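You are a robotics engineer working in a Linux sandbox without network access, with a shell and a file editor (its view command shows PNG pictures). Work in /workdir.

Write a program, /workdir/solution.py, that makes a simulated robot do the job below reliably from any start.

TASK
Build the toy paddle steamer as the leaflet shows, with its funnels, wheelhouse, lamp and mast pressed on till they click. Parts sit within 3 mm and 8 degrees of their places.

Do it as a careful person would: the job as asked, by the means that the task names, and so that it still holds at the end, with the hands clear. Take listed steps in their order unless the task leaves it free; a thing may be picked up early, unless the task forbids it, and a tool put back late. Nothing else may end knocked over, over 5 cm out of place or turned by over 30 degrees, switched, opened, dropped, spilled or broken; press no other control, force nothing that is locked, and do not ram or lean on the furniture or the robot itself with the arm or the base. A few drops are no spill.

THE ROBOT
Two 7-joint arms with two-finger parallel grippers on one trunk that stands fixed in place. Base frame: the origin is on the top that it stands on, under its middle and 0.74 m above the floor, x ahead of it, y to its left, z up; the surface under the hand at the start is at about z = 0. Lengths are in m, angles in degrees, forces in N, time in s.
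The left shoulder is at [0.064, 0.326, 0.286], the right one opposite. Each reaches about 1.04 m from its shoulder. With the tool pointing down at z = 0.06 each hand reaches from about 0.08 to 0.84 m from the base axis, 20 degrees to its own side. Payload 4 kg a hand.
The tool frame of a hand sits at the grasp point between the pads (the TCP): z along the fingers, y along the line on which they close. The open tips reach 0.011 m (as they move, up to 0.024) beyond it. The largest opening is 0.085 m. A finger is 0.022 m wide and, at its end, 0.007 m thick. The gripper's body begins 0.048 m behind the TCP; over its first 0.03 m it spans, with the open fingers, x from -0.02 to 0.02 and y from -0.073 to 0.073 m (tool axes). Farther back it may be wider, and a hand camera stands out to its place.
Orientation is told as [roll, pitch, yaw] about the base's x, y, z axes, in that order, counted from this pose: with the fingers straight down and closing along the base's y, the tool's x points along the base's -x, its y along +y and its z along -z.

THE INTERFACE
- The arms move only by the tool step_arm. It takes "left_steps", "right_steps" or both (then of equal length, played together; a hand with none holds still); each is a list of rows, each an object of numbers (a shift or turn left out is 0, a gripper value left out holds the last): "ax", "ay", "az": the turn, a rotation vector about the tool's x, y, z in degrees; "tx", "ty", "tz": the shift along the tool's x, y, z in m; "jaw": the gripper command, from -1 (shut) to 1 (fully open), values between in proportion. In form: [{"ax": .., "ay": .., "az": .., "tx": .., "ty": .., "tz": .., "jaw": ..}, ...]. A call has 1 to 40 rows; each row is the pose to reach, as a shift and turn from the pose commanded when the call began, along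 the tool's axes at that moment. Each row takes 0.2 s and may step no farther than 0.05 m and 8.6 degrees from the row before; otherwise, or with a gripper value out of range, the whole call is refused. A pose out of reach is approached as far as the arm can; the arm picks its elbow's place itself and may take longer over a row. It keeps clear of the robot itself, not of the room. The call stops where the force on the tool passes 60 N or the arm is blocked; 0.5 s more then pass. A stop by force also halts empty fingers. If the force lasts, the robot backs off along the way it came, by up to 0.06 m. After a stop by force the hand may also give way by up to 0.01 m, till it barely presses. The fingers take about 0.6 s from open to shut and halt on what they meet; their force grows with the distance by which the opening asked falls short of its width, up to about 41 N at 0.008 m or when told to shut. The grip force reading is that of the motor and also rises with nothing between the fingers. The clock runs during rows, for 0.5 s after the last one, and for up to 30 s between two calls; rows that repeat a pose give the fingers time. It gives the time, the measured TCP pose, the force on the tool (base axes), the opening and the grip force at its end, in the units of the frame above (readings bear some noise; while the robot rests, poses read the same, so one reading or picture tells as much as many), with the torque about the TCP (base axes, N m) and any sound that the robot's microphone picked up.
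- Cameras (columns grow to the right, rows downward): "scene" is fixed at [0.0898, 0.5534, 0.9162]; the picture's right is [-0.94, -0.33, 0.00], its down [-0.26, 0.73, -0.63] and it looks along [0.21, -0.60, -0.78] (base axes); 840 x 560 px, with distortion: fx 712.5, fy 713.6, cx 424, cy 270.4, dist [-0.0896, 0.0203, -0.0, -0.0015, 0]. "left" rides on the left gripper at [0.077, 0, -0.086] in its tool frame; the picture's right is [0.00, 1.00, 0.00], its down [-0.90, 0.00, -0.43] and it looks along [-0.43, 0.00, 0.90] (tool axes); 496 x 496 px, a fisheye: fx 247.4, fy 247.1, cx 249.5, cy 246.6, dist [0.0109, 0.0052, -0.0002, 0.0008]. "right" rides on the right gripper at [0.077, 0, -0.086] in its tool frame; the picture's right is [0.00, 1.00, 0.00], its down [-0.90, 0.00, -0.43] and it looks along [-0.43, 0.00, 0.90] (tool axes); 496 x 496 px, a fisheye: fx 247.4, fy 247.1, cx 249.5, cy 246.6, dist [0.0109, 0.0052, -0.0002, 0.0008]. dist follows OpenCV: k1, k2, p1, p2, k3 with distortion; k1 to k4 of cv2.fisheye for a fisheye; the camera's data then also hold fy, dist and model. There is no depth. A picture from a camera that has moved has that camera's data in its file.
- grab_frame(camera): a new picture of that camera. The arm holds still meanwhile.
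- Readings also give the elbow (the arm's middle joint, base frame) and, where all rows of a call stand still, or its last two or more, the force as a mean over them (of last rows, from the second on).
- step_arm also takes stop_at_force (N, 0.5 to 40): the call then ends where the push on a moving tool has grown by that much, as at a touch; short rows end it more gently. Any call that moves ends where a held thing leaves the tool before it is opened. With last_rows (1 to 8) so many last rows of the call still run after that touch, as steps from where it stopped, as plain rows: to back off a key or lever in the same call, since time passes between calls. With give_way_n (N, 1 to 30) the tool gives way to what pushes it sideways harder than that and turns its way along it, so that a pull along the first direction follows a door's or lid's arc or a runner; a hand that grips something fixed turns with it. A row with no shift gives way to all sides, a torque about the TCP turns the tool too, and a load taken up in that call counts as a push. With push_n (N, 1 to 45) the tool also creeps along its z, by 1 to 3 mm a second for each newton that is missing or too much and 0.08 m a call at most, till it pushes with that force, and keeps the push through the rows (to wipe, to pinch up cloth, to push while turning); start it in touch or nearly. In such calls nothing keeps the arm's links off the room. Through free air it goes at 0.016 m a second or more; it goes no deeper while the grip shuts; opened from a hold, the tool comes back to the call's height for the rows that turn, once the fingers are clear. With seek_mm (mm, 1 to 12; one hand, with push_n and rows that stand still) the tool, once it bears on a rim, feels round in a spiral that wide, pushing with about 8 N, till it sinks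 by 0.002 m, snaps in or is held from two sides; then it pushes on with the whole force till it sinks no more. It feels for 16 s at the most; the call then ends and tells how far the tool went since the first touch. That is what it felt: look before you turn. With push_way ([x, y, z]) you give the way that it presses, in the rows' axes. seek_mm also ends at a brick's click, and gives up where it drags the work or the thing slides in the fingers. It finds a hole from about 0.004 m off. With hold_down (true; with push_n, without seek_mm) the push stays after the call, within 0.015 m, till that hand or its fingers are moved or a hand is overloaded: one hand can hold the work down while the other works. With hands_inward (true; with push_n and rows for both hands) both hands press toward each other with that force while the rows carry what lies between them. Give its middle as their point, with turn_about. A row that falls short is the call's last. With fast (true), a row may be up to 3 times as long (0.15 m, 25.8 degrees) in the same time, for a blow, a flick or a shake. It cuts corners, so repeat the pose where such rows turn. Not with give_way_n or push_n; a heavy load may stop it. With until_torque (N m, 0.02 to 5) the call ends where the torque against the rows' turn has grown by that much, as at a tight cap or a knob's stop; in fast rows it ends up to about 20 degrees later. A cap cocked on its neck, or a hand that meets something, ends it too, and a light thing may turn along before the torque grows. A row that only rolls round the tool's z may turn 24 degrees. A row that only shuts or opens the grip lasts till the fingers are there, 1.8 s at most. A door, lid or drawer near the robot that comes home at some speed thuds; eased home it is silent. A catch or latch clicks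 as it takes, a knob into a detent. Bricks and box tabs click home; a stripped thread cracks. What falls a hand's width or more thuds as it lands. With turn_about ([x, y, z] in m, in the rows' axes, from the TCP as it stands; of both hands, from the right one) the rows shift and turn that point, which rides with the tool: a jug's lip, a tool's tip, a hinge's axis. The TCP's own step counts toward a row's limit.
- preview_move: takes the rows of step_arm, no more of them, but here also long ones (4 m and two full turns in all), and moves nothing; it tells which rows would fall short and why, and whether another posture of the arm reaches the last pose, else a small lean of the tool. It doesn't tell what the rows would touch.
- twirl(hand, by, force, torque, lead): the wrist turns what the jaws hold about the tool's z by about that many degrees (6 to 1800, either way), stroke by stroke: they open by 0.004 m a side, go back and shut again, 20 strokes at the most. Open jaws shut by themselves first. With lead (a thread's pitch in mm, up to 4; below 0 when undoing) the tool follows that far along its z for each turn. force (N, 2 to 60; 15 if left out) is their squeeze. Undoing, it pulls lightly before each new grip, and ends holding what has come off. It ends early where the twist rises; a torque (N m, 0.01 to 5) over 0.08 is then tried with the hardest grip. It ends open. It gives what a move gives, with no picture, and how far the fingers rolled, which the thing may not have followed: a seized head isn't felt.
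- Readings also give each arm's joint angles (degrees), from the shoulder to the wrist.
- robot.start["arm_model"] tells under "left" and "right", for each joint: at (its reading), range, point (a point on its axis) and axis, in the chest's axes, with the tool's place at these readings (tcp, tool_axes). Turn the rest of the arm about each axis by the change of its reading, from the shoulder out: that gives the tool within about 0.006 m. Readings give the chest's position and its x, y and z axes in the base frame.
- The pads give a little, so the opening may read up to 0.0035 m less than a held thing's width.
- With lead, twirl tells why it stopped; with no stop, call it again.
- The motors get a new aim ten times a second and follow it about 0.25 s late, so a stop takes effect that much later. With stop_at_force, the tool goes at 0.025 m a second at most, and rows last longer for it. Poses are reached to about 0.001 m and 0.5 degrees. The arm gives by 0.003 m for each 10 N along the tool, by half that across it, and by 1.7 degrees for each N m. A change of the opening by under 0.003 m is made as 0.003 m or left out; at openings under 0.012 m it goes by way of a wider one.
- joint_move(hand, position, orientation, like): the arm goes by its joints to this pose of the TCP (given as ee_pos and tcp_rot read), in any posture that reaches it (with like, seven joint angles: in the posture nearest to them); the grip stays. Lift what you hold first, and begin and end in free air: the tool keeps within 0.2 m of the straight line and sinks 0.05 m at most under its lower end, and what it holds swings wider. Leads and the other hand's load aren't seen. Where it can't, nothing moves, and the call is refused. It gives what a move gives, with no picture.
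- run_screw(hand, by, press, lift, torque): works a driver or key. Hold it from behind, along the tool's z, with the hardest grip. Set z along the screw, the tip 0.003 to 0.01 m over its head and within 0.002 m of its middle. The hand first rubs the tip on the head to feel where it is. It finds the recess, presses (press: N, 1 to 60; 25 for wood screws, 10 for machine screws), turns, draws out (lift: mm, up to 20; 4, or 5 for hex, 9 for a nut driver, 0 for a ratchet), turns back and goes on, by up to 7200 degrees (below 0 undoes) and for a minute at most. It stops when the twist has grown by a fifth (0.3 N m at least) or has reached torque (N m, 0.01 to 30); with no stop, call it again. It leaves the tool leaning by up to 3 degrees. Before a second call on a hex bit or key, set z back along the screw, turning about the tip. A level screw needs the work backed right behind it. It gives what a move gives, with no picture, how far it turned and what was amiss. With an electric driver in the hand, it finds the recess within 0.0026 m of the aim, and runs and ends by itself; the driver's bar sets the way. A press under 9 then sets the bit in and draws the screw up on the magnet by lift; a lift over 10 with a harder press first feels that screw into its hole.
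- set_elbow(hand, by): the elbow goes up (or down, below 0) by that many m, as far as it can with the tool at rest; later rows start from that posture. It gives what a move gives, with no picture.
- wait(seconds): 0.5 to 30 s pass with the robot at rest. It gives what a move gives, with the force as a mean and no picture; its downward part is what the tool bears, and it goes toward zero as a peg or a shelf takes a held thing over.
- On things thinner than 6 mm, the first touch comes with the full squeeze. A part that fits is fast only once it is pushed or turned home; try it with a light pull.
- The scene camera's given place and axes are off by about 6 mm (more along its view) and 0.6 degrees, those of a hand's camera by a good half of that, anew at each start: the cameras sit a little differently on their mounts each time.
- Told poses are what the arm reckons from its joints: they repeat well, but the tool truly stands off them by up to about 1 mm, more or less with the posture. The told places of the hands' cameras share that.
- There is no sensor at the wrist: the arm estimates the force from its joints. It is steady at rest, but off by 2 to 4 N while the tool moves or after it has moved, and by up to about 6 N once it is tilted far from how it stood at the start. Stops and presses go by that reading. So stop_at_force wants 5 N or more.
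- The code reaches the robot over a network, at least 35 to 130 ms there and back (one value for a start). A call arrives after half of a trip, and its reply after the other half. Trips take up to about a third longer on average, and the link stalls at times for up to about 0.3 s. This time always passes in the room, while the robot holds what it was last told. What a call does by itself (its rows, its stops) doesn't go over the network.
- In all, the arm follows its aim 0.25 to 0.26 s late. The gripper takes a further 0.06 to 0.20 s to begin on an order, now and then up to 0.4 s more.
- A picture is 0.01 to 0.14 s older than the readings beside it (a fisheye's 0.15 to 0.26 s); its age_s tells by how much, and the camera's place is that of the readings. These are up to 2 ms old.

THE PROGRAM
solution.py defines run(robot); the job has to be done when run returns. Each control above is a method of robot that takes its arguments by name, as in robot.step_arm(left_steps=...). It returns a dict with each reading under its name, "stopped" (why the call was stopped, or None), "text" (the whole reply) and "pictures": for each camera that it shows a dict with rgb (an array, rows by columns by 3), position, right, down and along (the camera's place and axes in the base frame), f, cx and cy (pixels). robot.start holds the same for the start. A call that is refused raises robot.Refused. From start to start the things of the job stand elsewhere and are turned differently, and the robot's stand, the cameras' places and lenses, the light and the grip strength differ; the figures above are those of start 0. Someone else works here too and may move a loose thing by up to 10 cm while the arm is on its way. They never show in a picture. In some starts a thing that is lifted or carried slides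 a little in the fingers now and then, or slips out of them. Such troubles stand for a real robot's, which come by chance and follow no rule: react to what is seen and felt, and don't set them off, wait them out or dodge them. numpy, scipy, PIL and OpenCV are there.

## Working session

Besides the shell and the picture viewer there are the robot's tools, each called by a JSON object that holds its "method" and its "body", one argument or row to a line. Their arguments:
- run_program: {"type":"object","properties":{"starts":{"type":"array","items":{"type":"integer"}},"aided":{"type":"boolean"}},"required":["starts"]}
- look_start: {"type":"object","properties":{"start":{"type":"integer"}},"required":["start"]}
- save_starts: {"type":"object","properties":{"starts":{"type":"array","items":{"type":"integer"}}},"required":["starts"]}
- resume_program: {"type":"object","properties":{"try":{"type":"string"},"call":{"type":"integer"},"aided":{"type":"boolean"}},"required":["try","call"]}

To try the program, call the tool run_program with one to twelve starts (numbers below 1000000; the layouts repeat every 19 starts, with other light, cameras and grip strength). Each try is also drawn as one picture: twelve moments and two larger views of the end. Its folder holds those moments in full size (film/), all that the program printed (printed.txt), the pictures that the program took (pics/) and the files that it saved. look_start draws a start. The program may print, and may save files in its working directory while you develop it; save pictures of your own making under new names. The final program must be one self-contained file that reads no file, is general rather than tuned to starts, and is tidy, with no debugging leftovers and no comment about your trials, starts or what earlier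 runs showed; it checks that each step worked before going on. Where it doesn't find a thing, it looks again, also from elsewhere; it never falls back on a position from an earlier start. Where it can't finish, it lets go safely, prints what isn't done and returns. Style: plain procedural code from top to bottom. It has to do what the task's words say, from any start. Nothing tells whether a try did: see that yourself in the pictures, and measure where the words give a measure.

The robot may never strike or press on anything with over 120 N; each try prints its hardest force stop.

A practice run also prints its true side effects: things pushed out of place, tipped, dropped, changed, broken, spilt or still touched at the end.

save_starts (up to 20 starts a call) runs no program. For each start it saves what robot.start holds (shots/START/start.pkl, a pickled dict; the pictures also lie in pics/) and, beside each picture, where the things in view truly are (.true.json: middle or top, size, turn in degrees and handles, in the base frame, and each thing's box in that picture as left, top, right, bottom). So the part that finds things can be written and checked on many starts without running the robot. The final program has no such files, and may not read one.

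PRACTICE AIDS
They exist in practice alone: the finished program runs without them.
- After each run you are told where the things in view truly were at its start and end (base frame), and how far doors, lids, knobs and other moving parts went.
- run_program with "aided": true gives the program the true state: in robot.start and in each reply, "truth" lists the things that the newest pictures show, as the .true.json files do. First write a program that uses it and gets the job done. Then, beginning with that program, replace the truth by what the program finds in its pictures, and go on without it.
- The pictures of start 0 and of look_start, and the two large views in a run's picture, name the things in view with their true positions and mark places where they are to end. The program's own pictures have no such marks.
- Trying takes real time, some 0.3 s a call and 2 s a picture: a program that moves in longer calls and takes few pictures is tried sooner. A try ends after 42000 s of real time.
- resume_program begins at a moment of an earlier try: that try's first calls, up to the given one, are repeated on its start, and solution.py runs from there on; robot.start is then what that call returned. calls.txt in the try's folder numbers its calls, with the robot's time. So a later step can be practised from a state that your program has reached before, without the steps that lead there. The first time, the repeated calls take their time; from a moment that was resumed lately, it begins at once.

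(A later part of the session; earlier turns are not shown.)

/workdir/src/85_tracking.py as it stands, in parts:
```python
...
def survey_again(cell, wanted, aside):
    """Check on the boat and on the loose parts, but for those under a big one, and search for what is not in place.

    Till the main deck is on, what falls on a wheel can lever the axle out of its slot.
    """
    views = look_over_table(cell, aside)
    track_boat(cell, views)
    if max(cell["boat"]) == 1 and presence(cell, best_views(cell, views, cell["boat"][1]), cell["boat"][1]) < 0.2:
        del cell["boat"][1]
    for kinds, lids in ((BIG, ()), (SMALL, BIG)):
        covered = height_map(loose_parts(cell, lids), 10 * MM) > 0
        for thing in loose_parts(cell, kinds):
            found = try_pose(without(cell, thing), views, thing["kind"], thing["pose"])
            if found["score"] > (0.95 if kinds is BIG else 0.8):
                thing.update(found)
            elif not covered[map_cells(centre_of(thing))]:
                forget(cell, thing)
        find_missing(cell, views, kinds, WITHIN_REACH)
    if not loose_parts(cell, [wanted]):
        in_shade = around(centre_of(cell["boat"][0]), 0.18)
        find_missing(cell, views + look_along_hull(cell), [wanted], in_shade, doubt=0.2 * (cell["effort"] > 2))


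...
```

```bash
cd /workdir; cat src/90*
```

```text
# ---------------------------------------------------------------- taking a part and setting it down

def holding(cell, thing):
    return "hand" in thing and abs(width_of(cell, thing["hand"]) - thing["width"]) < 6 * MM


def way_out(cell, thing, pose, opening):
    """The direction for the fingers to leave a part by: up along their pads, or straight back under an overhang."""
    cloud, steps = cloud_of(without(cell, thing)["things"]), np.arange(10, 90, 10) * MM
    return max(unit(Z - pose[2, 1] * pose[:3, 1]), -pose[:3, 2],
               key=lambda way: clearance(pose, opening, np.outer(steps, way @ pose[:3, :3]), cloud, 4 * MM).min())


def destinations(cell, thing, step):
    """Where to take a part: to its place on the boat if that can be done well, else to lay it handier first.

    In a tight spot a small part may be taken askew, since it turns to fit the pads as they shut.
    """
    for budget in (EASY, AWKWARD):
        if thing["kind"] == STEPS[step][0]:
            yield goals_of(cell, step), True, 0, budget
        lies = handy_lies(cell, thing) if len(thing.get("lain", [])) < 6 else []
        for skew, goals in product((0, 20, -20) if thing["kind"] in SMALL else (0,), lies):
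            yield goals, False, skew, budget


def plan_step(cell, thing, step):
    """How to take a part for the first destination that it can be brought to, or None."""
    for goals, direct, skew, budget in destinations(cell, thing, step):
        gripped = nudge(np.r_[0 * Z, np.radians(skew) * Z], centre_of(thing)) @ thing["pose"]
        plan = plan_move(cell, thing, gripped, goals, budget)
        if plan:
            way = way_out(cell, thing, plan["pick"], plan["opening"])
            lift = (25 if way[2] > 0.99 else 65) * MM
            hover = cloud_of([thing])[:, 2].max() - plan["pick"][2, 3] + lift + 20 * MM
            return dict(plan, direct=direct, gripped=gripped, way=way, lift=lift, hover=hover)
    return None


def poise_fingertips(cell, thing, poses, back):
    """Shut a hand and bring it to the handiest of these poses at a part, but some way back. Gives hand and pose."""
    site = site_of(cell, thing, [thing["pose"]])
    choices = [choice for choice in product(HANDS, poses) if strain(*choice) < np.inf]
    if choices:
        hand, pose = min(choices, key=lambda choice: strain(*choice) + 6 * failed_at(cell, *choice)
                         + min(9, crowding(cell, site, choice[1], 0, NO_OFFSET, 0)[0]))
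        if travel(cell, hand, shift(back) @ pose, 0):
            return hand, pose
        start_afresh(cell, hand, pose)
    return None, None


def useful_pushes(cell, thing, dice):
    """Points on a part, each with a direction, such that a push there slides and turns it into more room."""
    cloud, centre = cloud_of([thing]), centre_of(thing)
    gaps, inertia = gap_map(without(cell, thing)["things"], centre[2]), np.mean(length((cloud - centre)[:, :2]) ** 2)

    def room_after(push):
        point, way = push
        lever = np.cross(Z, point - centre)
        spin = lever @ way / (inertia + lever @ lever)
        stages = [nudge(mm * MM * np.r_[way - spin * lever, spin * Z], centre) for mm in (8, 20, 40)]
        return sum(np.sqrt(gaps[map_cells(apply(stage, cloud[::3]))]).mean() for stage in stages)

    pushes = zip(dice.choice(cloud, 5000), unit(dice.normal(size=(5000, 3)) * (X + Y)))
    return sorted(pushes, key=room_after, reverse=True)[:2700]


def push_out(cell, thing):
    """Push a part that the fingers cannot get round into the open: with their shut tips at its side, else on top."""
    site, cloud = site_of(cell, thing, [thing["pose"]]), cloud_of([thing])
    dice, lane = np.random.default_rng(len(cell["failures"])), np.arange(-24, 25, 2) * MM
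    for from_side, (point, way) in product((True, False), useful_pushes(cell, thing, dice)):
        attitude = turn(Z, heading(way)) @ turn(Y, 15 * dice.integers(3)) @ turn(Z, 90 * dice.integers(4)) @ DOWN
        tips = apply(attitude, hand_points(0, 1.0))
        pose = shift(point - 5 * MM * Z - tips[tips[:, 2] < tips[:, 2].min() + MM].mean(0)) @ attitude
        offsets = np.outer(lane, way @ pose[:3, :3])
        if from_side:
            start = np.argmax(clearance(pose, 0, offsets, cloud, 2 * MM) < 2 * MM) - 1
        else:
            start = len(lane) // 2 if point[2] > cloud[:, 2].max() - MM else -1
        if start < 0 or crowding(cell, site, pose, 0, offsets[start:], 0).max() > 3.5:
            continue
        hand, pose = poise_fingertips(cell, thing, [shift(lane[start] * way) @ pose], 40 * MM * Z)
        if hand:
            cell["failures"].append((hand, pose))
            move(cell, hand, [pose], 3 * MM, stop_at_force=6)
            lowered = shift(-0.5 * MM * Z) @ pose_of(cell, hand)
            move(cell, hand, [lowered, shift(40 * MM * way) @ lowered], 3 * MM, stop_at_force=12)
            rise(cell, hand, 50 * MM, step=15 * MM)
            break


def hover_over(cell, thing, step):
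    """Bring a hand over a part till a close picture bears the plan out. Gives that plan, or None."""
    plan = plan_step(cell, thing, step)
    if not plan:
        hand = hand_near(centre_of(thing))
        park(cell, OTHER[hand])
        view = look_across(cell, hand, cloud_of([thing])[::20], [])
        if not look_closely(cell, thing, view):
            return None
        plan = plan_step(cell, thing, step)
    for changes in range(5):
        if not plan:
            if gap(thing["pose"], place_of(cell, step))[0] > 30 * MM:
                push_out(cell, thing)
            forget(cell, thing)
            break
        hand, pick = plan["hand"], plan["pick"]
        if not travel(cell, hand, shift(plan["hover"] * plan["way"]) @ pick, plan["opening"]):
            start_afresh(cell, hand, pick)
            break
        view = look(cell, hand)
        if not look_closely(cell, thing, view):
            break
        check_neighbours(cell, thing, view)
        plan = plan_step(dict(cell, changes=changes), thing, step)
        if plan and plan["hand"] == hand and np.all(np.less(gap(plan["pick"], pick), (10 * MM, 20))):
            return plan
    return None


def take(cell, thing, plan):
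    """Go down to a part, grip it and lift it clear. True if it is in the hand."""
    hand, pick = plan["hand"], plan["pick"]
    poised = shift((plan["hover"] - 10 * MM) * plan["way"]) @ pick
    move(cell, hand, [poised, poised], opening=plan["opening"])
    move(cell, hand, [pick], 5 * MM, stop_at_force=8)
    if gap(pose_of(cell, hand), pick)[0] < 2.5 * MM:
        set_fingers(cell, hand, plan["width"] - 10 * MM)
        thing.update(hand=hand, width=plan["width"], pick=pick, pose=plan["gripped"])
        if holding(cell, thing):
            thing["lain"] = thing.get("lain", []) + [thing["pose"]]
            move(cell, hand, [shift(plan["lift"] * plan["way"]) @ pick], 10 * MM)
            return holding(cell, thing)
        del thing["hand"]
    cell["failures"].append((hand, pick))
    thing["views"] = []
    set_fingers(cell, hand, plan["opening"])
    move(cell, hand, [poised], 15 * MM)
    return False


def let_go(cell, thing):
    hand = thing.pop("hand")
    thing["views"], cell["last held"][thing["kind"]] = [], centre_of(thing)
    set_fingers(cell, hand, max(thing["width"], width_of(cell, hand)) + 2 * RELEASE)
    pose = pose_of(cell, hand)
    move(cell, hand, [shift(50 * MM * way_out(cell, thing, pose, width_of(cell, hand))) @ pose], 15 * MM)


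def find_in_fingers(cell, thing, views, pads):
    """Try the ways that a held part may have slid or swung between the pads, the slighter ones first."""
    others, tries = without(cell, thing), []
    for tilts in ((0, -14, 14), (-28, 28, -42, 42)):
        for x, z, tilt in product((0, -6, 6), (0, -6, 6), tilts):
            twist = np.array([x * MM, 0, z * MM, 0, np.radians(tilt), 0])
            slid = dict(thing, pose=motion(pads, twist) @ thing["pose"])
            fit(others, views, [freedom([slid], pads, (3, 1, 3), (1, 5, 3))], (8, 5, 3, 2))
            slid["score"] = presence(others, views, slid)
            unlikely = min(0.12, np.divide(gap(slid["pose"], thing["pose"]), (0.08, 200)).sum())
            tries.append((slid["score"] - unlikely, slid))
        best = max(tries, key=itemgetter(0))[1]
        if best["score"] > 0.4:
            break
    thing.update(best)


def measure_in_hand(cell, thing, landmarks, sides):
    """Find how a held part sits in the fingers, and where the boat is, from both hands. False if it does not show."""
    hand, skin = thing["hand"], shape_of(thing["kind"])["skin"]
    views = [look(cell, hand)]
    points = np.vstack([apply(thing["pose"], skin[::len(skin) // 40]), landmarks])
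    for _ in range(sides):
        views.append(look_across(cell, OTHER[hand], points, [view["told"][:3, 3] for view in views]))
    if not holding(cell, thing):
        return False
    pads = pose_of(cell, hand) @ shift(0, 0, tip_reach(thing["width"]) - 5 * MM)
    find_in_fingers(cell, thing, views, pads)
    right_way_round(without(cell, thing), views, thing)
    tracked = track_boat(cell, views) > 0.25
    fit(cell, views, boat_freedoms(cell) + [freedom([thing], pads, (2, 0.7, 2), (0.7, 3, 2))], (3, 2, 2))
    return tracked and thing["score"] > 0.25


def lay_over(cell, thing):
    """Lower the held end of a deck that stands on its other end. It swivels between the pads as it goes down."""
    tool, began = pose_of(cell, thing["hand"]), thing["pose"]
    pads, corners = apply(tool, (tip_reach(thing["width"]) - 7 * MM) * Z), cloud_of([thing])
    righting, steepening = (unit(np.cross(axis, goal)) * np.radians(angle(axis, goal))
                            for axis, goal in ((began[:3, 2], Z), (tool[:3, 2], -Z)))
    tips = {share: nudge(np.r_[0 * Z, share * righting], corners[corners[:, 2].argmin()])
            for share in np.linspace(0.06, 0.96, 16)}
    arc = [nudge(np.r_[(apply(tip, pads) - pads) * [1.15, 1.15, 1], share * steepening], pads) @ tool
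           for share, tip in tips.items()]
    move(cell, thing["hand"], arc, 10 * MM, stop_at_force=25)
    thing["pose"] = tips[max(tips)] @ began


def set_down(cell, thing):
    """Lay a held part on a free spot of the board, or else back where it was taken."""
    hand = thing["hand"]
    releases = [best_release(cell, thing, goals) for goals in handy_lies(cell, thing)]
    for pose in [pose for pose, cost in releases if cost < 14] + [thing["pick"]]:
        if holding(cell, thing) and travel(cell, hand, shift(20 * MM * Z) @ pose):
            move(cell, hand, [shift(4 * MM * Z) @ pose, shift(MM * Z) @ pose, shift(-2 * MM * Z) @ pose], 3 * MM,
                 stop_at_force=6)
            if on_end(thing["kind"], thing["pose"]) and pose is not thing["pick"]:
                lay_over(cell, thing)
            break
    let_go(cell, thing)
    thing["pose"] = settle(cell, thing["kind"], thing["pose"])


# ---------------------------------------------------------------- putting a part on the boat

def line_up(cell, thing, step, sides):
    """Hold a part just over its peg, measure both in the same pictures, and give the tool pose that seats it."""
    hand, kind, depth = thing["hand"], thing["kind"], STEPS[step][4]
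    above = shift(((depth + 7) * MM + 0.08 * shape_of(kind)["radius"]) * Z)
    seated = None
    for _ in range(5):
        if seated is None:
            seated, cost = best_release(cell, thing, goals_of(cell, step))
            if cost == np.inf or not holding(cell, thing):
                break
            if not travel(cell, hand, above @ seated):
                if holding(cell, thing):
                    start_afresh(cell, hand, seated)
                seated = None
                continue
        if not measure_in_hand(cell, thing, apply(place_of(cell, step), circle(20, depth, sides=12) * MM), sides):
            break
        goal = nearest_twin(kind, place_of(cell, step), thing["pose"])
        seated, cost = best_release(cell, thing, [goal])
        if cost == np.inf or np.any(np.greater(gap(above @ goal, thing["pose"]), (30 * MM, 45))):
            seated = None
        elif np.all(np.less(gap(above @ goal, thing["pose"]), (4 * MM, 3))):
            return seated
        else:
            move(cell, hand, [above @ seated])
    return None


def lower_onto_peg(cell, hand, seated, depth):
    """Let a held part down gently, and more firmly if it sticks on its peg. Gives how many mm short it stopped."""
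    def down(heights, step, force):
        move(cell, hand, [shift(height * MM * Z) @ seated for height in heights], step * MM, stop_at_force=force)
        return (pose_of(cell, hand)[2, 3] - seated[2, 3]) / MM

    short = down((depth + 5, depth - 4), 2, 7)
    if short < depth - 2:
        short = down((3, 1, -1), 4, 7)
    return down((1, -1), 3, 12) if 2.5 < short < depth - 2 else short


def push_of(cell, hand):
    return cell["reading"][hand + "_wrist_force"][2]


def press(cell, hand):
    """Push down, a little harder at a time, till there is a click, and steer against the arm's drift. Then ease off."""
    began, steered = pose_of(cell, hand)[:3, 3], np.zeros(3)
    for _ in range(32):
        if not cell["clicked"] and push_of(cell, hand) < 47:
            steer = np.clip(steered + (began - pose_of(cell, hand)[:3, 3]) * (X + Y), -5 * MM, 5 * MM) - steered
            steered += steer
            move(cell, hand, [shift(steer - 1.5 * MM * Z) @ cell["aims"][hand]], MM)
    for _ in range(4):
        command(cell, "wait", seconds=0.5)
        if push_of(cell, hand) < 8:
            break
        steered /= 2
        move(cell, hand, [shift(0.25 * MM * push_of(cell, hand) * Z - steered) @ cell["aims"][hand]])
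    cell["aims"][hand] = pose_of(cell, hand)
    return cell["clicked"]


def press_with_fingertips(cell, thing):
    """Press a part that stands on its peg home with the shut fingers."""
    top = apply(thing["pose"], shape_of(thing["kind"])["corners"][:, 2].max() * Z)
    poses = [shift(top + tip_reach(0) * Z) @ turn(Z, yaw) @ DOWN for yaw in range(0, 360, 30)]
    hand, pose = poise_fingertips(cell, thing, poses, 12 * MM * Z)
    if hand:
        cell["clicked"] = False
        move(cell, hand, [shift(-2 * MM * Z) @ pose], 2 * MM, stop_at_force=7)
        thing.update(clicked=press(cell, hand), pressed=thing.get("pressed", 0) + 1)
        rise(cell, hand, 30 * MM)


def true_up(cell, hand, step):
    """The decks can swivel a little on their posts. Steer one back onto the hull's middle line by a part on it."""
    for _ in range(3):
        fit(cell, [look(cell, either) for either in HANDS], boat_freedoms(cell))
        hull = cell["boat"][0]["pose"]
        aside = (inverse(hull) @ place_of(cell, step))[1, 3]
        if not 0.8 * MM < abs(aside) < 5 * MM:
            break
        move(cell, hand, [shift(-aside * hull[:3, 1]) @ cell["aims"][hand]], MM)


def inspect(cell, thing, step, views):
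    """Measure where a part sits that was let go over its peg. False if it does not show there."""
    track_boat(cell, views)
    place, others = nearest_twin(thing["kind"], place_of(cell, step), thing["pose"]), without(cell, thing)
    tries = [dict(thing, pose=pose, views=views) for pose in (place, thing["pose"])]
    for found, bonus in zip(tries, (0.05, 0)):
        fit(others, views, boat_freedoms(cell) + [freedom([found], found["pose"], 2, (1.5, 1.5, 5))])
        found["score"] = presence(others, views, found) + bonus
    thing.update(max(tries, key=SCORE))
    return thing["score"] > 0.35


def fit_part(cell, thing, step):
    """Put a held part over its peg, press it if it clicks, let go and look. It stays in the hand if it won't go on."""
    hand, (_, _, _, _, depth, clicks) = thing["hand"], STEPS[step]
    for attempt, (x, y) in enumerate(((0, 0), (0, 0), (0.9, 0.5), (-0.9, 0.5), (0, -1))):
        seated = line_up(cell, thing, step, 2 if attempt else 1)
        if seated is None:
            return
        cell["clicked"] = False
        short = lower_onto_peg(cell, hand, shift(x * MM, y * MM, 0) @ seated, depth)
        if not holding(cell, thing):
            return
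        if short < 2.5 or (short < depth - 3.5 and (attempt > 1 or shape_of(thing["kind"])["radius"] < 0.05)):
            thing["clicked"] = clicks and press(cell, hand)
            if thing["kind"] in ("lamp", "mast", "flag"):
                true_up(cell, hand, step)
            let_go(cell, thing)
            if not inspect(cell, thing, step, [look(cell, either) for either in HANDS]) and not thing["clicked"]:
                forget(cell, thing)
            return
        rise(cell, hand, (depth + 6 - short) * MM, step=6 * MM)


def handle(cell, thing, step):
    """Take a part, and fit it or lay it down handier. False if it was lost on the way or would not go on."""
    plan, refused = hover_over(cell, thing, step), False
    if plan and take(cell, thing, plan) and plan["direct"]:
        fit_part(cell, thing, step)
        refused = holding(cell, thing)
    if holding(cell, thing):
        set_down(cell, thing)
    elif "hand" in thing:
        let_go(cell, thing)
        forget(cell, thing)
        return False
    return not refused


def do_step(cell, step):
    """Get a step's part into its place, whatever happens to it on the way. True if it is there."""
    kind, _, _, _, depth, clicks = STEPS[step]
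    cell["failures"], surveys, puzzled = [], 0, False
    for _ in range(24):
        parts = sorted(loose_parts(cell, [kind]), key=lambda part: gap(part["pose"], place_of(cell, step))[0])
        if parts and not puzzled:
            thing = parts[0]
            if thing.get("clicked") or (in_place(cell, thing, step) and (not clicks or thing.get("pressed"))):
                add_to_boat(cell, thing, step)
                return True
            if clicks and in_place(cell, thing, step, (depth - 3) * MM):
                press_with_fingertips(cell, thing)
                continue
        parts = in_the_way(cell, step) + parts
        if parts and not puzzled:
            puzzled = not handle(cell, parts[0], step)
            continue
        surveys, puzzled = surveys + 1, False
        if surveys > 6:
            break
        cell["effort"] = 2 + surveys // 3
        survey_again(cell, kind, 0.03 * turn(Z, 100 * surveys)[:3, 0] + 0.01 * Z)
        cell["effort"] = 1
        if step - 1 not in cell["boat"] and not do_step(cell, step - 1):
            break
    return False


def axle_offset(cell):
    """Look at the wheels from two sides. Gives how far the axle has slid along its slot."""
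    axle, views, fits = cell["boat"][1], [], []
    for hand in HANDS:
        views.append(look_across(cell, hand, cloud_of([axle])[::40], [view["told"][:3, 3] for view in views]))
    track_boat(cell, views)
    for guess in (-3, 0, 3):
        freedoms = boat_freedoms(cell)
        axle["pose"] = axle["pose"] @ shift(0, guess * MM, 0)
        fit(cell, views, freedoms + [freedom([axle], axle["pose"], (0, 3, 0), 0)])
        fits.append((axle["matched"], (inverse(place_of(cell, 1)) @ axle["pose"])[1, 3]))
    return max(fits)[1]


def centre_axle(cell):
    """Pressing on the boat can shift the axle. Push it back by the face of a wheel. True if it is in the middle."""
    cell["failures"], aside = [], axle_offset(cell)
    for _ in range(4):
        if abs(aside) < 1.3 * MM:
            break
        outward = np.sign(aside) * place_of(cell, 1)[:3, 1]
        face = place_of(cell, 1)[:3, 3] + (WHEEL_FACE + 11) * MM * outward + (tip_reach(0) - 5 * MM) * Z
        poses = [shift(face) @ turn(Z, heading(outward) + yaw) @ DOWN for yaw in (0, 180)]
        hand, pose = poise_fingertips(cell, cell["boat"][1], poses, 14 * MM * outward)
        if hand:
            move(cell, hand, [pose], 2 * MM, stop_at_force=8)
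            move(cell, hand, [shift(8 * MM * outward) @ pose])
            rise(cell, hand, 60 * MM, step=15 * MM)
        aside = axle_offset(cell)
    return abs(aside) < 2.5 * MM


def new_cell(robot):
    fixtures = [{"kind": "arm base", "pose": shift(shoulder_of(hand) * [1, 1, 0]), "halo": 8 * MM} for hand in HANDS]
    return {"robot": robot, "reading": robot.start, "board": None, "boat": {}, "failures": [], "clicked": False,
            "things": fixtures + [{"kind": "trunk", "pose": np.eye(4), "halo": 8 * MM}],
            "aims": {hand: tool_pose(robot.start, hand) for hand in HANDS}, "last held": {},
            "greys": {}, "lenses": {}, "mounts": {hand: np.eye(4) for hand in HANDS}, "slack": 4, "effort": 1}


def run(robot):
    cell = new_cell(robot)
    if survey(cell, 0 * Z) or survey(cell, 0.03 * (Z - X)):
        for step in range(len(cell["boat"]), len(STEPS)):
            if not do_step(cell, step):
                break
    faults = [kind + " not fitted" for step, (kind, *_) in enumerate(STEPS) if step not in cell["boat"]]
    faults += [thing["kind"] + " did not click" for step, thing in cell["boat"].items()
               if STEPS[step][5] and not thing.get("clicked")]
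    if 2 in cell["boat"] and not centre_axle(cell):
        faults.append("axle not centred")
    for hand in HANDS:
        park(cell, hand)
    print("Not done: " + ", ".join(faults) if faults else "The steamer is built.")
```

```bash
cd /workdir; cat src/80* src/40*; cat /tmp/t7.py
```

```text
# ---------------------------------------------------------------- moving and looking

def tool_at(hand, x, y, z, yaw, tilt=0):
    """A tool pose given for the left hand, and mirrored for the right one."""
    return shift(x, y * SIDE[hand], z) @ turn(Z, yaw * SIDE[hand]) @ turn(Y, -tilt) @ DOWN


def width_of(cell, hand):
    return cell["reading"][hand + "_gripper_width"]


def last_joint_of(cell, hand):
    return cell["reading"][hand + "_joint angles"][6]


def held_by(cell, hand):
    return [thing for thing in cell["things"] if thing.get("hand") == hand]


def command(cell, control, **arguments):
    """Call the robot and keep its reply; what a hand holds has moved along with it. False if the call is refused."""
    try:
        reading = getattr(cell["robot"], control)(**arguments)
    except cell["robot"].Refused:
        return False
    for hand in HANDS:
        for thing in held_by(cell, hand):
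            thing["pose"] = tool_pose(reading, hand) @ inverse(pose_of(cell, hand)) @ thing["pose"]
    cell["reading"] = reading
    cell["clicked"] |= any(sound in str(reading.get("heard")) for sound in ("snap", "click"))
    return True


def move(cell, hand, corners, step=45 * MM, opening=None, **options):
    """Take the tool through poses along straight lines. True if it got to the last one unhindered."""
    poses = []
    for a, b in zip([cell["aims"][hand]] + corners, corners):
        count = int(np.max(np.divide(gap(a, b), (step, 8)))) + 1
        poses += [blend(a, b, (i + 1) / count) for i in range(count)]
    jaw = {} if opening is None else {"jaw": float(np.clip(2 * opening / OPEN - 1, -1, 1))}
    rows = []
    for pose in inverse(cell["aims"][hand]) @ poses[:40]:
        numbers = np.r_[pose[:3, 3], np.degrees(rotation_between(np.eye(4), pose))].tolist()
        rows.append(dict(zip(("tx", "ty", "tz", "ax", "ay", "az"), numbers), **jaw))
    if not command(cell, "step_arm", **{hand + "_steps": rows}, **options):
        return False
    distance, turned = gap(pose_of(cell, hand), poses[len(rows) - 1])
    arrived = not cell["reading"]["stopped"] and distance < 4 * MM and turned < 2
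    cell["aims"][hand] = blend(poses[len(rows) - 1], pose_of(cell, hand), 0.3 if arrived else 1)
    if len(poses) > 40 and not cell["reading"]["stopped"] and distance < 30 * MM:
        return move(cell, hand, poses[40:], step, opening, **options)
    return arrived


def set_fingers(cell, hand, opening):
    move(cell, hand, [cell["aims"][hand]], opening=opening)


def rise(cell, hand, height, **options):
    return move(cell, hand, [shift(height * Z) @ pose_of(cell, hand)], **options)


def swing(hand, here, last_joint, goal):
    """Poses that take a hand round its shoulder to a goal. Where its wrist has to pass the trunk, the arm draws in."""
    stops, poses = [polar_of(hand, here, last_joint), polar_of(hand, goal, posture(hand, goal)[0][6])], []
    bearings = [heading(posture(hand, pose)[2] - shoulder_of(hand)) for pose in (here, goal)]
    if min(bearings) < heading(-shoulder_of(hand)) < max(bearings):
        spin = np.copysign(90, stops[0][5] + stops[1][5])
        stops[1:1] = [np.array([bearing, 0.19, 0.24, 0, 0, spin]) for bearing in bearings]
    for start, end in zip(stops, stops[1:]):
        distance, turned = gap(from_polar(hand, start), from_polar(hand, end))[0], length(end[3:] - start[3:])
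        count = int(max(distance / 0.03, (turned + abs(end[0] - start[0]) / 2) / 7)) + 2
        poses += [from_polar(hand, polar) for polar in np.linspace(start, end, count)]
    return poses


def eased(hand, pose, last_joint):
    """A pose, leant and rolled about its TCP as far as the wrist's range requires."""
    for _ in range(4):
        joints, elbow, wrist = posture(hand, pose)
        lean = unit(np.cross(pose[:3, 2], wrist - elbow)) * np.radians(0.7 * max(0, joints[5] - 114))
        roll = last_joint + wrap(joints[6] - last_joint)
        pose = nudge(np.r_[0 * Z, lean], pose[:3, 3]) @ pose @ turn(Z, SIDE[hand] * (np.clip(roll, -166, 166) - roll))
    return pose


def route(cell, hand, goal):
    """A swing to a goal, raised as far as the things in its way and the elbow's range require."""
    here, held = pose_of(cell, hand), held_by(cell, hand)
    poses = swing(hand, here, last_joint_of(cell, hand), goal)
    openings = [thing["width"] for thing in held] or [0.02, OPEN]
    body = np.vstack([hand_points(opening, 12 * MM) for opening in openings] + [apply(inverse(here), cloud_of(held))])
    heights = height_map([thing for thing in cell["things"]
                          if not among(thing, held) and thing["kind"] not in ("arm base", "trunk")], 16 * MM)
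    needed, leeway = [], 12 * MM + sum(0.45 * shape_of(thing["kind"])["radius"] for thing in held)
    for pose in poses:
        points, wrist = apply(pose, body), apply(pose, -WRIST * Z) - shoulder_of(hand)
        folded = np.sqrt(FOLDED ** 2 - length(wrist[:2]) ** 2) - wrist[2] if length(wrist) < FOLDED else 0
        needed.append(pose[2, 3] + max(folded, *(heights[map_cells(points)].clip(30 * MM) + leeway - points[:, 2])))
    needed = np.max([needed, needed[1:] + [0], [0] + needed[:-1]], 0)
    arch = np.minimum(np.maximum.accumulate(needed), np.maximum.accumulate(needed[::-1])[::-1])
    rolls = np.linspace(last_joint_of(cell, hand), posture(hand, goal)[0][6], len(poses))
    return [eased(hand, shift((z - pose[2, 3]) * Z) @ pose, roll) for z, pose, roll in zip(arch, poses, rolls)]


def arm_of(cell, hand):
    return arm_balls(hand, pose_of(cell, hand), width_of(cell, hand), np.array(cell["reading"][hand + "_elbow"]))


def sweep(cell, hand, poses):
    """Balls that fill the room which an arm, and what it holds, needs to pass through some poses."""
    back = inverse(pose_of(cell, hand))
    return np.vstack([arm_balls(hand, pose) for pose in poses]
                     + [np.r_[apply(pose @ back, centre_of(thing)), shape_of(thing["kind"])["radius"]]
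                        for pose in poses for thing in held_by(cell, hand)])


def room_along(cell, hand, poses):
    return apart(sweep(cell, hand, poses), arm_of(cell, OTHER[hand]))


def straighten(cell, hand, pose):
    """Go by the joints to a pose in free air, if the arm is far from the plain elbow-up posture for it."""
    joints = posture(hand, pose)[0]
    if abs(joints - cell["reading"][hand + "_joint angles"]).max() > 45:
        orientation = Rotation.from_matrix((pose @ DOWN)[:3, :3]).as_euler("xyz", degrees=True)
        if command(cell, "joint_move", hand=hand, position=pose[:3, 3].tolist(), orientation=orientation.tolist(),
                   like=joints.tolist()):
            cell["aims"][hand] = pose_of(cell, hand)


def raise_elbow(cell, hand):
    """The elbow drifts aside as the arm moves. Bring it back over the line from shoulder to wrist."""
    way = posture(hand, pose_of(cell, hand))[1] - cell["reading"][hand + "_elbow"]
    if way[2] > 15 * MM:
        command(cell, "set_elbow", hand=hand, by=float(way[2]))


def park(cell, hand, bearing=ASIDE):
    """Swing an arm out to its side. If the arms are entangled, that one goes first which has more room to."""
    def way_out(which, to):
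        return route(cell, which, parking(which, last_joint_of(cell, which), to))

    if room_along(cell, hand, way_out(hand, bearing)) < BETWEEN_ARMS:
        first = max(HANDS, key=lambda which: room_along(cell, which, way_out(which, FAR_OUT)[1:]))
        arrived = move(cell, first, way_out(first, FAR_OUT))
        if first == hand:
            return arrived
    return move(cell, hand, way_out(hand, bearing))


def travel(cell, hand, goal, opening=None):
    """Take a hand over everything to a goal, with the other arm out of its way. True if it arrived."""
    raise_elbow(cell, hand)
    poses = route(cell, hand, goal)
    poses += [poses[-1], goal]
    for bearing in (ASIDE, FAR_OUT):
        if room_along(cell, hand, poses + [shift(-50 * MM * Z) @ goal]) < BETWEEN_ARMS:
            park(cell, OTHER[hand], bearing)
            raise_elbow(cell, OTHER[hand])
    return room_along(cell, hand, poses) > 5 * MM and move(cell, hand, poses, opening=opening)


def start_afresh(cell, hand, pose):
    """After a move to a pose has fallen short: remember that, clear the way and untwist the arm."""
    cell["failures"].append((hand, pose))
    park(cell, OTHER[hand], FAR_OUT)
    if not held_by(cell, hand) and park(cell, hand):
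        straighten(cell, hand, pose_of(cell, hand))


def look(cell, hand):
    command(cell, "wait", seconds=0.5)
    picture = cell["robot"].grab_frame(camera=hand)["pictures"][hand]
    return view_of(picture, hand, cell["reading"])


def vantage_points(cell, hand, points, other_arm):
    """Poses from which a free hand can look at some points, each with how good its view is."""
    middle, (lens, mount) = points.mean(0), cell["lenses"][hand]
    heights, body = height_map(cell["things"], 20 * MM), hand_points(OPEN, 20 * MM)
    poses = [pose_of(cell, hand)]
    for bearing, distance, slope, tilt, roll in np.random.default_rng(0).uniform(
            (0, 0.15, 10, 10, 0), (360, 0.32, 55, 70, 360), (2500, 5)):
        poses.append(shift(middle) @ turn(Z, bearing) @ shift(turn(Y, slope)[:3, 0] * -distance) @ turn(Y, -tilt)
                     @ DOWN @ turn(Z, roll) @ shift(-mount[:3, 3]))
    found = []
    for pose in poses:
        awkward = strain(hand, pose)
        if awkward > 2.2 or apart(arm_balls(hand, pose), other_arm) < BETWEEN_ARMS + 5 * MM:
            continue
        filled = apply(pose, body)
        if np.min(filled[:, 2] - heights[map_cells(filled)]) > 25 * MM:
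            hands = {hand: (pose, OPEN), OTHER[hand]: (pose_of(cell, OTHER[hand]), width_of(cell, OTHER[hand]))}
            seen = in_sight(dict(lens, hands=hands), pose @ mount, points, cell["things"]).mean()
            worth = seen / max(length((pose @ mount)[:3, 3] - middle), 0.17) * (1 - 0.1 * awkward)
            way = abs(posture(hand, pose)[0] - cell["reading"][hand + "_joint angles"]).max()
            found.append((worth * (1.2 if pose is poses[0] else 1 - way / 600), pose))
    return found


def look_across(cell, hand, points, eyes):
    """Look at points with a free hand, from another side than these eyes did. The other arm keeps room to work."""
    middle, lens = points.mean(0), cell["lenses"][hand][1][:3, 3]
    other_arm = np.vstack([arm_of(cell, OTHER[hand]) + [0, 0, height, 0] for height in (-0.06, -0.03, 0, 0.04)])

    def merit(vantage):
        sight = unit(apply(vantage[1], lens) - middle)
        return vantage[0] * min([length(np.cross(sight, unit(eye - middle))) for eye in eyes] + [0.8])

    for _, pose in sorted(vantage_points(cell, hand, points, other_arm), key=merit, reverse=True):
        last_joint, way_in = posture(hand, pose)[0][6], route(cell, hand, pose) + [pose]
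        way_out = swing(hand, pose, last_joint, parking(hand, last_joint, FAR_OUT))
        if gap(pose, pose_of(cell, hand))[0] < MM and width_of(cell, hand) > OPEN - 5 * MM:
            break
        if min(room_along(cell, hand, way_in), apart(sweep(cell, hand, way_out), other_arm)) > BETWEEN_ARMS:
            if not move(cell, hand, way_in, opening=OPEN) and apart(arm_of(cell, hand), other_arm) < BETWEEN_ARMS:
                park(cell, hand, FAR_OUT)
            break
    return look(cell, hand)


# ---------------------------------------------------------------- the robot's body

SIDE = {"left": 1, "right": -1}
OTHER = {"left": "right", "right": "left"}
UPPER_ARM, FOREARM, WRIST, FOLDED = 0.4208, 0.3143, 0.3095, 0.29
OPEN = 0.085
LENS = np.array([0.077, 0, -0.086])
RELEASE = 2.5 * MM
BETWEEN_ARMS = 22 * MM
ASIDE, FAR_OUT = 24, 60


def tip_reach(opening):
    """How far the finger tips reach beyond the TCP."""
    return np.sqrt(0.0575 ** 2 - (0.037 - (OPEN - opening) / 2) ** 2) - 0.033


@lru_cache(maxsize=200)
def hand_boxes(opening):
    """The hand as boxes in the tool frame: low corners and high corners. The pads come first."""
    y, tip = opening / 2 / MM, tip_reach(opening) / MM
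    outer = max(y + 32, 64)
    finger = [(-11, y, tip - 38, 11, y + 7.5, tip), (-11, y + 6, tip - 40, 11, y + 13.5, tip - 7),
              (-14, y + 3, tip - 56, 14, y + 32, tip - 41),
              (-19.5, min(y, 8 + y / 2), -62, 19.5, y + 15, tip - 38),
              (-14, y + 10, -62, 14, max(y + 32, 50), tip - 54), (-20, 0, -95, 20, outer, -50)]
    boxes = [(x0, min(s * y0, s * y1), z0, x1, max(s * y0, s * y1), z1)
             for x0, y0, z0, x1, y1, z1 in finger for s in (1, -1)]
    boxes += [(-18, -25, -90, 18, 25, -48), (-30, -38, -100, 30, 38, -85), (-39, -39, -145, 39, 39, -98),
              (-58, -20, -125, -30, 20, -86), (62, -17, -115, 99, 17, -80), (35, -10, -125, 70, 10, -100),
              (30, -47, -178, 76, 47, -138), (-44, -44, -260, 44, 44, -145), (-52, -52, -360, 52, 52, -260)]
    boxes = np.array(boxes) * MM
    return boxes[:, :3], boxes[:, 3:]


@lru_cache(maxsize=200)
def hand_points(opening, spacing):
    """Points that fill the hand's boxes, their corners included."""
    return np.vstack([np.stack(np.meshgrid(*(np.linspace(a, b, int((b - a) / spacing) + 2)
                                             for a, b in zip(low, high))), -1).reshape(-1, 3)
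                      for low, high in zip(*hand_boxes(opening))])


def shoulder_of(hand):
    return np.array([0.06, 0.33 * SIDE[hand], 0.2857])


def posture(hand, pose, swivel=0.0):
    """Joint angles, elbow and wrist for a tool pose, with the elbow swung aside by swivel degrees."""
    shoulder = shoulder_of(hand)
    wrist = pose[:3, 3] - WRIST * pose[:3, 2]
    line = wrist - shoulder
    span = length(line)
    bend = np.arccos(np.clip((span ** 2 - UPPER_ARM ** 2 - FOREARM ** 2) / (2 * UPPER_ARM * FOREARM), -1, 1))
    lean = np.arccos(line[2] / span) - np.arctan2(FOREARM * np.sin(bend), UPPER_ARM + FOREARM * np.cos(bend))
    upper = turn(line, swivel) @ turn(Z, heading(line)) @ turn(Y, np.degrees(lean))
    rest = (upper @ turn(Y, np.degrees(bend))).T @ pose @ np.diag([-1, -1, 1, 1])
    first, last = euler_zyz(upper), euler_zyz(rest)
    if abs(first[2]) > 90:
        first = wrap(first * [1, -1, 1] + [180, 0, 180])
    side = SIDE[hand]
    joints = np.r_[first * [-side, 1, side], np.degrees(bend), last * [side, 1, side]]
    return joints, shoulder + UPPER_ARM * upper[:3, 2], wrist


def euler_zyz(m):
    return np.degrees([np.arctan2(m[1, 2], m[0, 2]), np.arccos(np.clip(m[2, 2], -1, 1)),
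                       np.arctan2(m[2, 1], -m[2, 0])])


def polar_of(hand, pose, last_joint):
    """A pose as its arm sees it: bearing, distance, height, lean (two numbers) and spin."""
    line = pose[:3, 3] - shoulder_of(hand)
    local = turn(Z, -heading(line)) @ pose
    lean = unit(np.cross(-Z, local[:3, 2])) * angle(-Z, local[:3, 2])
    spin = heading((turn(lean, -length(lean)) @ local)[:3, 0])
    near = -SIDE[hand] * last_joint
    return np.array([heading(line), length(line[:2]), pose[2, 3], *lean[:2], near + wrap(spin - near)])


def from_polar(hand, polar):
    bearing, distance, height, lean_x, lean_y, spin = polar
    return (shift(shoulder_of(hand) * [1, 1, 0]) @ turn(Z, bearing) @ shift(distance, 0, height)
            @ turn([lean_x, lean_y, 0], np.hypot(lean_x, lean_y)) @ turn(Z, spin + 180) @ DOWN)


exec(open('/workdir/dev/rp.py').read())
run='044_start157';T=Tape(run,353)
log=open(f'/workdir/runs/{run}/log.txt').read()
for i in map(int,sys.argv[1:]):
    cell=T.cell(353)
    m=int(re.findall(r'\n +(\d+) ',log.split('!survey_again')[i])[0]);ks=[q for q in sorted(T.pics) if q>m][:16];views=[T.view(k) for k in ks]
    cell['effort']=3;track_boat(cell,views[:12])
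    find_missing(cell,views,['funnel top'],around(centre_of(cell['boat'][0]),.18),.2)
    for t in loose_parts(cell,['funnel top']):
        print(brief(t));print(look_closely(cell,t,views[12]),brief(t))
```

```bash
cd /workdir; cp -r src data/src_v9; sed -i 's/find_missing(cell, views + look_along_hull(cell), \[wanted\]/find_missing(cell, look_along_hull(cell), [wanted]/' src/85_tracking.py; sed -i "s/find_missing(cell,views,/find_missing(cell,views[12:],/" /tmp/t7.py; (OMP_NUM_THREADS=1 timeout 500 python /tmp/t7.py 3 4 > /tmp/o1.txt 2>&1 &  OMP_NUM_THREADS=1 timeout 500 python /tmp/t7.py 5 6 > /tmp/o2.txt 2>&1; wait); cat /tmp/o1.txt /tmp/o2.txt; cat dev/wrap.py
```

```text
  found 30s funnel top 0.50 [259  11  15] 0
funnel top 0.50 [259  11  15] up0 yaw35
  !forget funnel top
  close 353 False 0.5 [258.6  11.1  15. ] moved [0. 0. 0.] [ 0. -0.  0.]
False funnel top 0.50 [259  11  15] up0 yaw35
  found 27s funnel top 0.45 [258  11  15] 0
funnel top 0.45 [258  11  15] up0 yaw34
  !forget funnel top
  close 353 False 0.45 [258.5  10.5  15. ] moved [0. 0. 0.] [ 0. -0.  0.]
False funnel top 0.45 [258  11  15] up0 yaw34
  found 31s funnel top 0.46 [259  12  15] 0
funnel top 0.46 [259  12  15] up0 yaw-20
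  !forget funnel top
  close 353 False 0.46 [258.9  11.8  15. ] moved [0. 0. 0.] [-0. -0.  0.]
False funnel top 0.46 [259  12  15] up0 yaw-20
  found 31s funnel top 0.59 [259 -20  15] 0
funnel top 0.59 [259 -20  15] up0 yaw43
  !forget funnel top
  close 353 False 0.59 [258.6 -19.9  15. ] moved [-0. -0.  0.] [-0. -0.  0.]
False funnel top 0.59 [259 -20  15] up0 yaw43


# ======== development wrapper
import resource,time,pickle,base64,io,sys,traceback
np.set_printoptions(precision=1,suppress=True,linewidth=200)
T0=time.time()
def say(*a):
    if OFFLINE: print(*a,flush=True)
    else:
        with open('log.txt','a') as f: print(*a,file=f)
class Spy:
    def __init__(s,r,n=0): s.r=r;s.n=n;s.start=r.start;s.Refused=r.Refused;s.rec={}
    def __getattr__(s,name):
        def f(**k):
            try: out=getattr(s.r,name)(**k)
            except s.Refused as e:
                s.n+=1;s.rec[s.n]=(name,str(e));say('   ',s.n,name,'REFUSED',str(e)[:200]);raise
            s.n+=1;s.rec[s.n]=(name,dict(out,pictures={c:{a:b for a,b in p.items() if a!='rgb'} for c,p in out.get('pictures',{}).items()}))
            if name=='grab_frame' or (name=='wait' and not out.get('heard')): return out
            h=k.get('hand') or ('left' if 'left_steps' in k else 'right');rows=k.get(h+'_steps',[])
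            if name=='preview_move': say('   ',s.n,out['text'][:200]);return out
            P=tool_pose(out,h);fr=[x.name for x in traceback.extract_stack()[:-1] if x.name not in('move','<lambda>','w','command')][-1]
            extra={a:str(b)[:110] for a,b in out.items() if not a.startswith(('left_','right_','left joints','right joints','chest','text','clock','pictures','truth','stopped in','head pan','stops so far')) and b is not None}
            say('   ',s.n,f"{out['clock']:.0f}s/{time.time()-T0:.0f}",h[0],fr,len(rows),P[:3,3]*1e3,'F',np.round(out[h+'_wrist_force']),f"w{out[h+'_gripper_width']*1e3:.1f}",f"el{length(posture(h,P)[1]-out[h+'_elbow'])*1e3:.0f}",*([extra] if extra else []))
            return out
        return f
class Pk(pickle.Pickler):
    def persistent_id(s,o):
        if isinstance(o,Spy): return 'robot'
        if isinstance(o,dict) and 'rgb' in o and 'told' in o: return {k:v for k,v in o.items() if k not in('rgb','maps')}
def dump(o,f):
    with open(f,'wb') as g: Pk(g).dump(o)
def undump(data,robot,pics=None):
    class U(pickle.Unpickler):
        def persistent_load(s,p):
            if p=='robot': return robot
            im=cv2.imread(pics[p['call']]) if pics and p['call'] in pics else None
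            return dict(p,maps={},rgb=cv2.GaussianBlur(im[...,::-1].astype(np.float32),(0,0),0.6) if im is not None else None)
    cell=U(io.BytesIO(data)).load()
    for t in cell['things']:
        if 'views' in t: t['views']=[v for v in t['views'] if v['rgb'] is not None]
    cell.setdefault('effort',1);cell.setdefault('last held',{})
    return cell
def after(name,g,before=None):
    if name not in globals(): return
    f=globals()[name]
    def w(*a,**k):
        st=before(*a,**k) if before else time.process_time();out=f(*a,**k);g(st,out,*a,**k);return out
    globals()[name]=w
def rel(a,b): d=inverse(a)@b;return f"{d[:3,3]*1e3} {np.degrees(rotation_between(np.eye(4),d))}"
after('look',lambda st,out,cell,h:out.update(call=cell['robot'].n))
after('plan_move',lambda st,p,cell,t,*a,**k:sys._getframe(2).f_code.co_name!='plan_step' or say('  plan',t['kind'],p and (round(float(p['cost']),2),p['hand'],round(p['opening']*1e3),round(angle(p['pick'][:3,2],-Z)),round(angle(p['place'][:3,2],-Z))),f'{time.process_time()-st:.1f}s'))
after('look_closely',lambda st,ok,cell,t,*a,**k:say('  close',cell['robot'].n,ok,round(t['score'],2),centre_of(t)*1e3,'moved',rel(st,nearest_twin(t['kind'],t['pose'],st))),lambda cell,t,*a,**k:t['pose'])
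def _off(cell,t):
    n=cell.get('step',0)
    return 'off '+rel(nearest_twin(t['kind'],place_of(cell,n),t['pose']),t['pose']) if n and t['kind']==STEPS[n][0] else ''
after('measure_in_hand',lambda st,ok,cell,t,*a,**k:say('  held',ok,round(t['score'],2),'m',round(cell.get('match',0),2),'hull',rel(st[0],cell['boat'][0]['pose']),'slid',rel(st[2],t['pose']@inverse(st[1])@st[2]),_off(cell,t)),lambda cell,t,*a,**k:(cell['boat'][0]['pose'],t['pose'],pose_of(cell,t['hand'])@shift(0,0,.018)))
after('inspect',lambda st,ok,cell,t,step,*a,**k:say('  seen',t['kind'],ok,in_place(cell,t,step),round(t['score'],2),'hull',rel(st,cell['boat'][0]['pose']),_off(dict(cell,step=step),t)),lambda cell,*a,**k:cell['boat'][0]['pose'])
after('right_way_round',lambda st,out,cell,v,t:st is t['pose'] or say('  !turned',t['kind'],rel(st,t['pose'])),lambda cell,v,t:t['pose'])
after('way_out',lambda st,w,cell,t,*a:w[2]>.99 or say('  !way',t['kind'],w*100))
after('track_boat',lambda st,s,cell,*a:cell.update(match=s))
after('lower_onto_peg',lambda st,out,*a,**k:say(f'  short {out:.1f}'))
for _n in ('forget','set_down','press_with_fingertips','lay_over','push_out'): after(_n,lambda *a,**k:None,lambda cell,t,*a,_n=_n,**k:say('  !'+_n,t['kind']))
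for _n in ('survey_again','start_afresh','look_along_hull'): after(_n,lambda *a,**k:None,lambda *a,_n=_n,**k:say('  !'+_n))
after('find_missing',lambda st,out,cell,*a,**k:say('  found',f'{time.process_time()-st[1]:.0f}s','; '.join(f"{t['kind']} {t['score']:.2f} {np.round(centre_of(t)*1e3).astype(int)} {angle(t['pose'][:3,2],Z):.0f}" for t in cell['things'] if not among(t,st[0]))),lambda cell,*a,**k:(list(cell['things']),time.process_time()))
after('true_up',lambda st,out,cell,h,step:say('  aside',(inverse(cell['boat'][0]['pose'])@place_of(cell,step))[:2,3]*1e3,'yaws',[round(float(heading(cell['boat'][i]['pose'][:3,0])),1) for i in (0,2,4)]))
after('axle_offset',lambda st,out,cell:say(f'  axle offset {out*1e3:.1f}',cell['robot'].n))
after('centre_axle',lambda *a:None,lambda cell:_step(cell,0))
def _step(cell,step,*a,**k):
    cell['step']=step;say('STEP',step,STEPS[step][0],'call',cell['robot'].n,'MB',resource.getrusage(0).ru_maxrss//1024)
    if not OFFLINE: dump(cell,f"cell{cell['robot'].n}.pkl");pickle.dump(cell['robot'].rec,open('rec.pkl','wb'))
    if step>=UNTIL: raise SystemExit
after('do_step',lambda *a,**k:None,_step)
DROPS=0;ALWAYS=set()
_move=move
def move(cell,hand,corners,*a,**k):
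    held=held_by(cell,hand)
    if DROPS and held and sys._getframe(1).f_code.co_name=='travel' and sys._getframe(2).f_code.co_name=='line_up':
        if 'dice' not in cell:
            cell['dice']=np.random.default_rng(int(abs(cell['boat'][0]['pose'][0,3])*1e9)%10**6);cell['drops']=set(cell['dice'].choice(np.arange(1,18),DROPS,replace=False).tolist())|ALWAYS;say('  !drops',cell['drops'])
        if cell['step'] in cell['drops']:
            cell['drops'].remove(cell['step']);n=max(1,int(len(corners)*cell['dice'].uniform(.15,1.1)));_move(cell,hand,corners[:n]);say('  !DROP',held[0]['kind'],centre_of(held[0])*1e3)
            _move(cell,hand,[cell['aims'][hand]],opening=held[0]['width']+.012);return False
    return _move(cell,hand,corners,*a,**k)
_run,_survey=run,survey
def survey(cell,*a):
    if not STATE: return _survey(cell,*a)
    cell.update(undump(base64.b64decode(STATE),cell['robot'],PICS),reading=cell['reading'],aims=cell['aims'])
    exec(PATCH)
    return True
def run(robot):
    spy=Spy(robot,CALL)
    if not OFFLINE: pickle.dump({k:v for k,v in robot.start.items() if k!='pictures'},open('start.pkl','wb'))
    try: _run(spy)
    except SystemExit: pass
    finally:
        if not OFFLINE: pickle.dump(spy.rec,open('rec.pkl','wb'))
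PATCH='';OFFLINE=False;PICS=None
```

```bash
cd /workdir; ls runs/044_start157 | head -20; cat src/58*; grep -n "halo" src/*.py | cut -c1-170
```

```text
calls.txt
cell353.pkl
cell677.pkl
film
film.png
log.txt
pics
printed.txt
rec.pkl
solution.py
start.pkl
# ---------------------------------------------------------------- the table as a map

MAP_CORNER, MAP_STEP, MAP_SIZE = np.array([-0.2, -0.7]), 2 * MM, (560, 700)
WORKSPACE = np.array([[0.0, -0.5], [0.72, 0.5]])
WITHIN_REACH = np.array([[-0.14, -0.54], [0.84, 0.54]])


def cloud_of(things):
    clouds = [np.zeros((0, 3))]
    for thing in things:
        shape = shape_of(thing["kind"])
        clouds.append(apply(thing["pose"], shape["cloud"]))
        if "halo" in thing:
            clouds.append(apply(thing["pose"], shape["skin"] + 2 * thing["halo"] * shape["normals"]))
    return np.vstack(clouds)


def map_cells(points):
    cells = ((points[..., :2] - MAP_CORNER) / MAP_STEP).astype(int).clip(0, np.subtract(MAP_SIZE, 1))
    return cells[..., 0], cells[..., 1]


def height_map(things, margin):
    """How high anything rises within a margin of each spot."""
    heights, cloud = np.zeros(MAP_SIZE, np.float32), cloud_of(things)
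    np.maximum.at(heights, map_cells(cloud), cloud[:, 2])
    heights = cv2.morphologyEx(heights, cv2.MORPH_CLOSE, np.ones((5, 5)))
    return cv2.dilate(heights, cv2.getStructuringElement(cv2.MORPH_ELLIPSE, (2 * round(margin / MAP_STEP) + 1,) * 2))


def gap_map(things, level):
    """How far each spot is from anything that rises over a level."""
    return cv2.distanceTransform((height_map(things, 0) <= level).astype(np.uint8), cv2.DIST_L2, 5) * MAP_STEP


def floor_under(cell, points, margin=0.0):
    """The height of the board or the table under each point, or that of the cell's relief if it has one."""
    if not cell["board"]:
        return np.zeros(points.shape[:-1])
    inside = abs(apply(inverse(cell["board"]["pose"]), points)[..., :2]) < np.multiply(BOARD[:2], MM) + margin
    heights = BOARD[2] * MM * (inside[..., 0] & inside[..., 1])
    return np.maximum(heights, cell["relief"][map_cells(points)]) if "relief" in cell else heights


def rest(cell, kind, pose):
    """A part let straight down, or lifted, till it just touches what is under it."""
    points = apply(pose, shape_of(kind)["cloud"])
    return shift(np.max(floor_under(cell, points) - points[:, 2]) * Z) @ pose


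def settle(cell, kind, pose):
    """Where a part comes to rest from a pose, tipping over an edge if it has to."""
    shape = shape_of(kind)
    body = np.vstack([shape["corners"], shape["skin"][::1 + len(shape["skin"]) // 400]])
    centre = apply(pose, shape["skin"].mean(0))
    tips = np.radians([size * turn(Z, a)[:3, 0] for size in (12, 5, 1.5) for a in range(0, 360, 30)] + [0 * Z])
    turns = Rotation.from_rotvec(-tips).as_matrix()
    for _ in range(12):
        points = (apply(pose, body) - centre) @ turns + centre
        lifts = (floor_under(cell, points) - points[..., 2]).max(1)
        best = np.argmin(lifts + 0.5 * MM * length(tips))
        pose, centre = nudge(np.r_[lifts[best] * Z, tips[best]], centre) @ pose, centre + lifts[best] * Z
        if not tips[best].any():
            break
    return pose


src/50_cameras.py:84:        margin = thing.get("halo", -0.3 * MM)
src/58_maps.py:13:        if "halo" in thing:
src/58_maps.py:14:            clouds.append(apply(thing["pose"], shape["skin"] + 2 * thing["halo"] * shape["normals"]))
src/60_finding.py:166:                inside |= (points @ planes[:, :3].T + planes[:, 3]).max(2) < other.get("halo", 0) - 2 * MM
src/60_finding.py:257:    cell = dict(cell, things=[{"halo": MM, **thing} for thing in cell["things"]])
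src/60_finding.py:377:    return dict(leaflet, halo=5 * MM)
src/85_tracking.py:158:                parts = [thing for thing in cell["things"] if "halo" not in thing]
src/90_building.py:414:    fixtures = [{"kind": "arm base", "pose": shift(shoulder_of(hand) * [1, 1, 0]), "halo": 8 * MM} for hand in HANDS]
src/90_building.py:416:            "things": fixtures + [{"kind": "trunk", "pose": np.eye(4), "halo": 8 * MM}],
```

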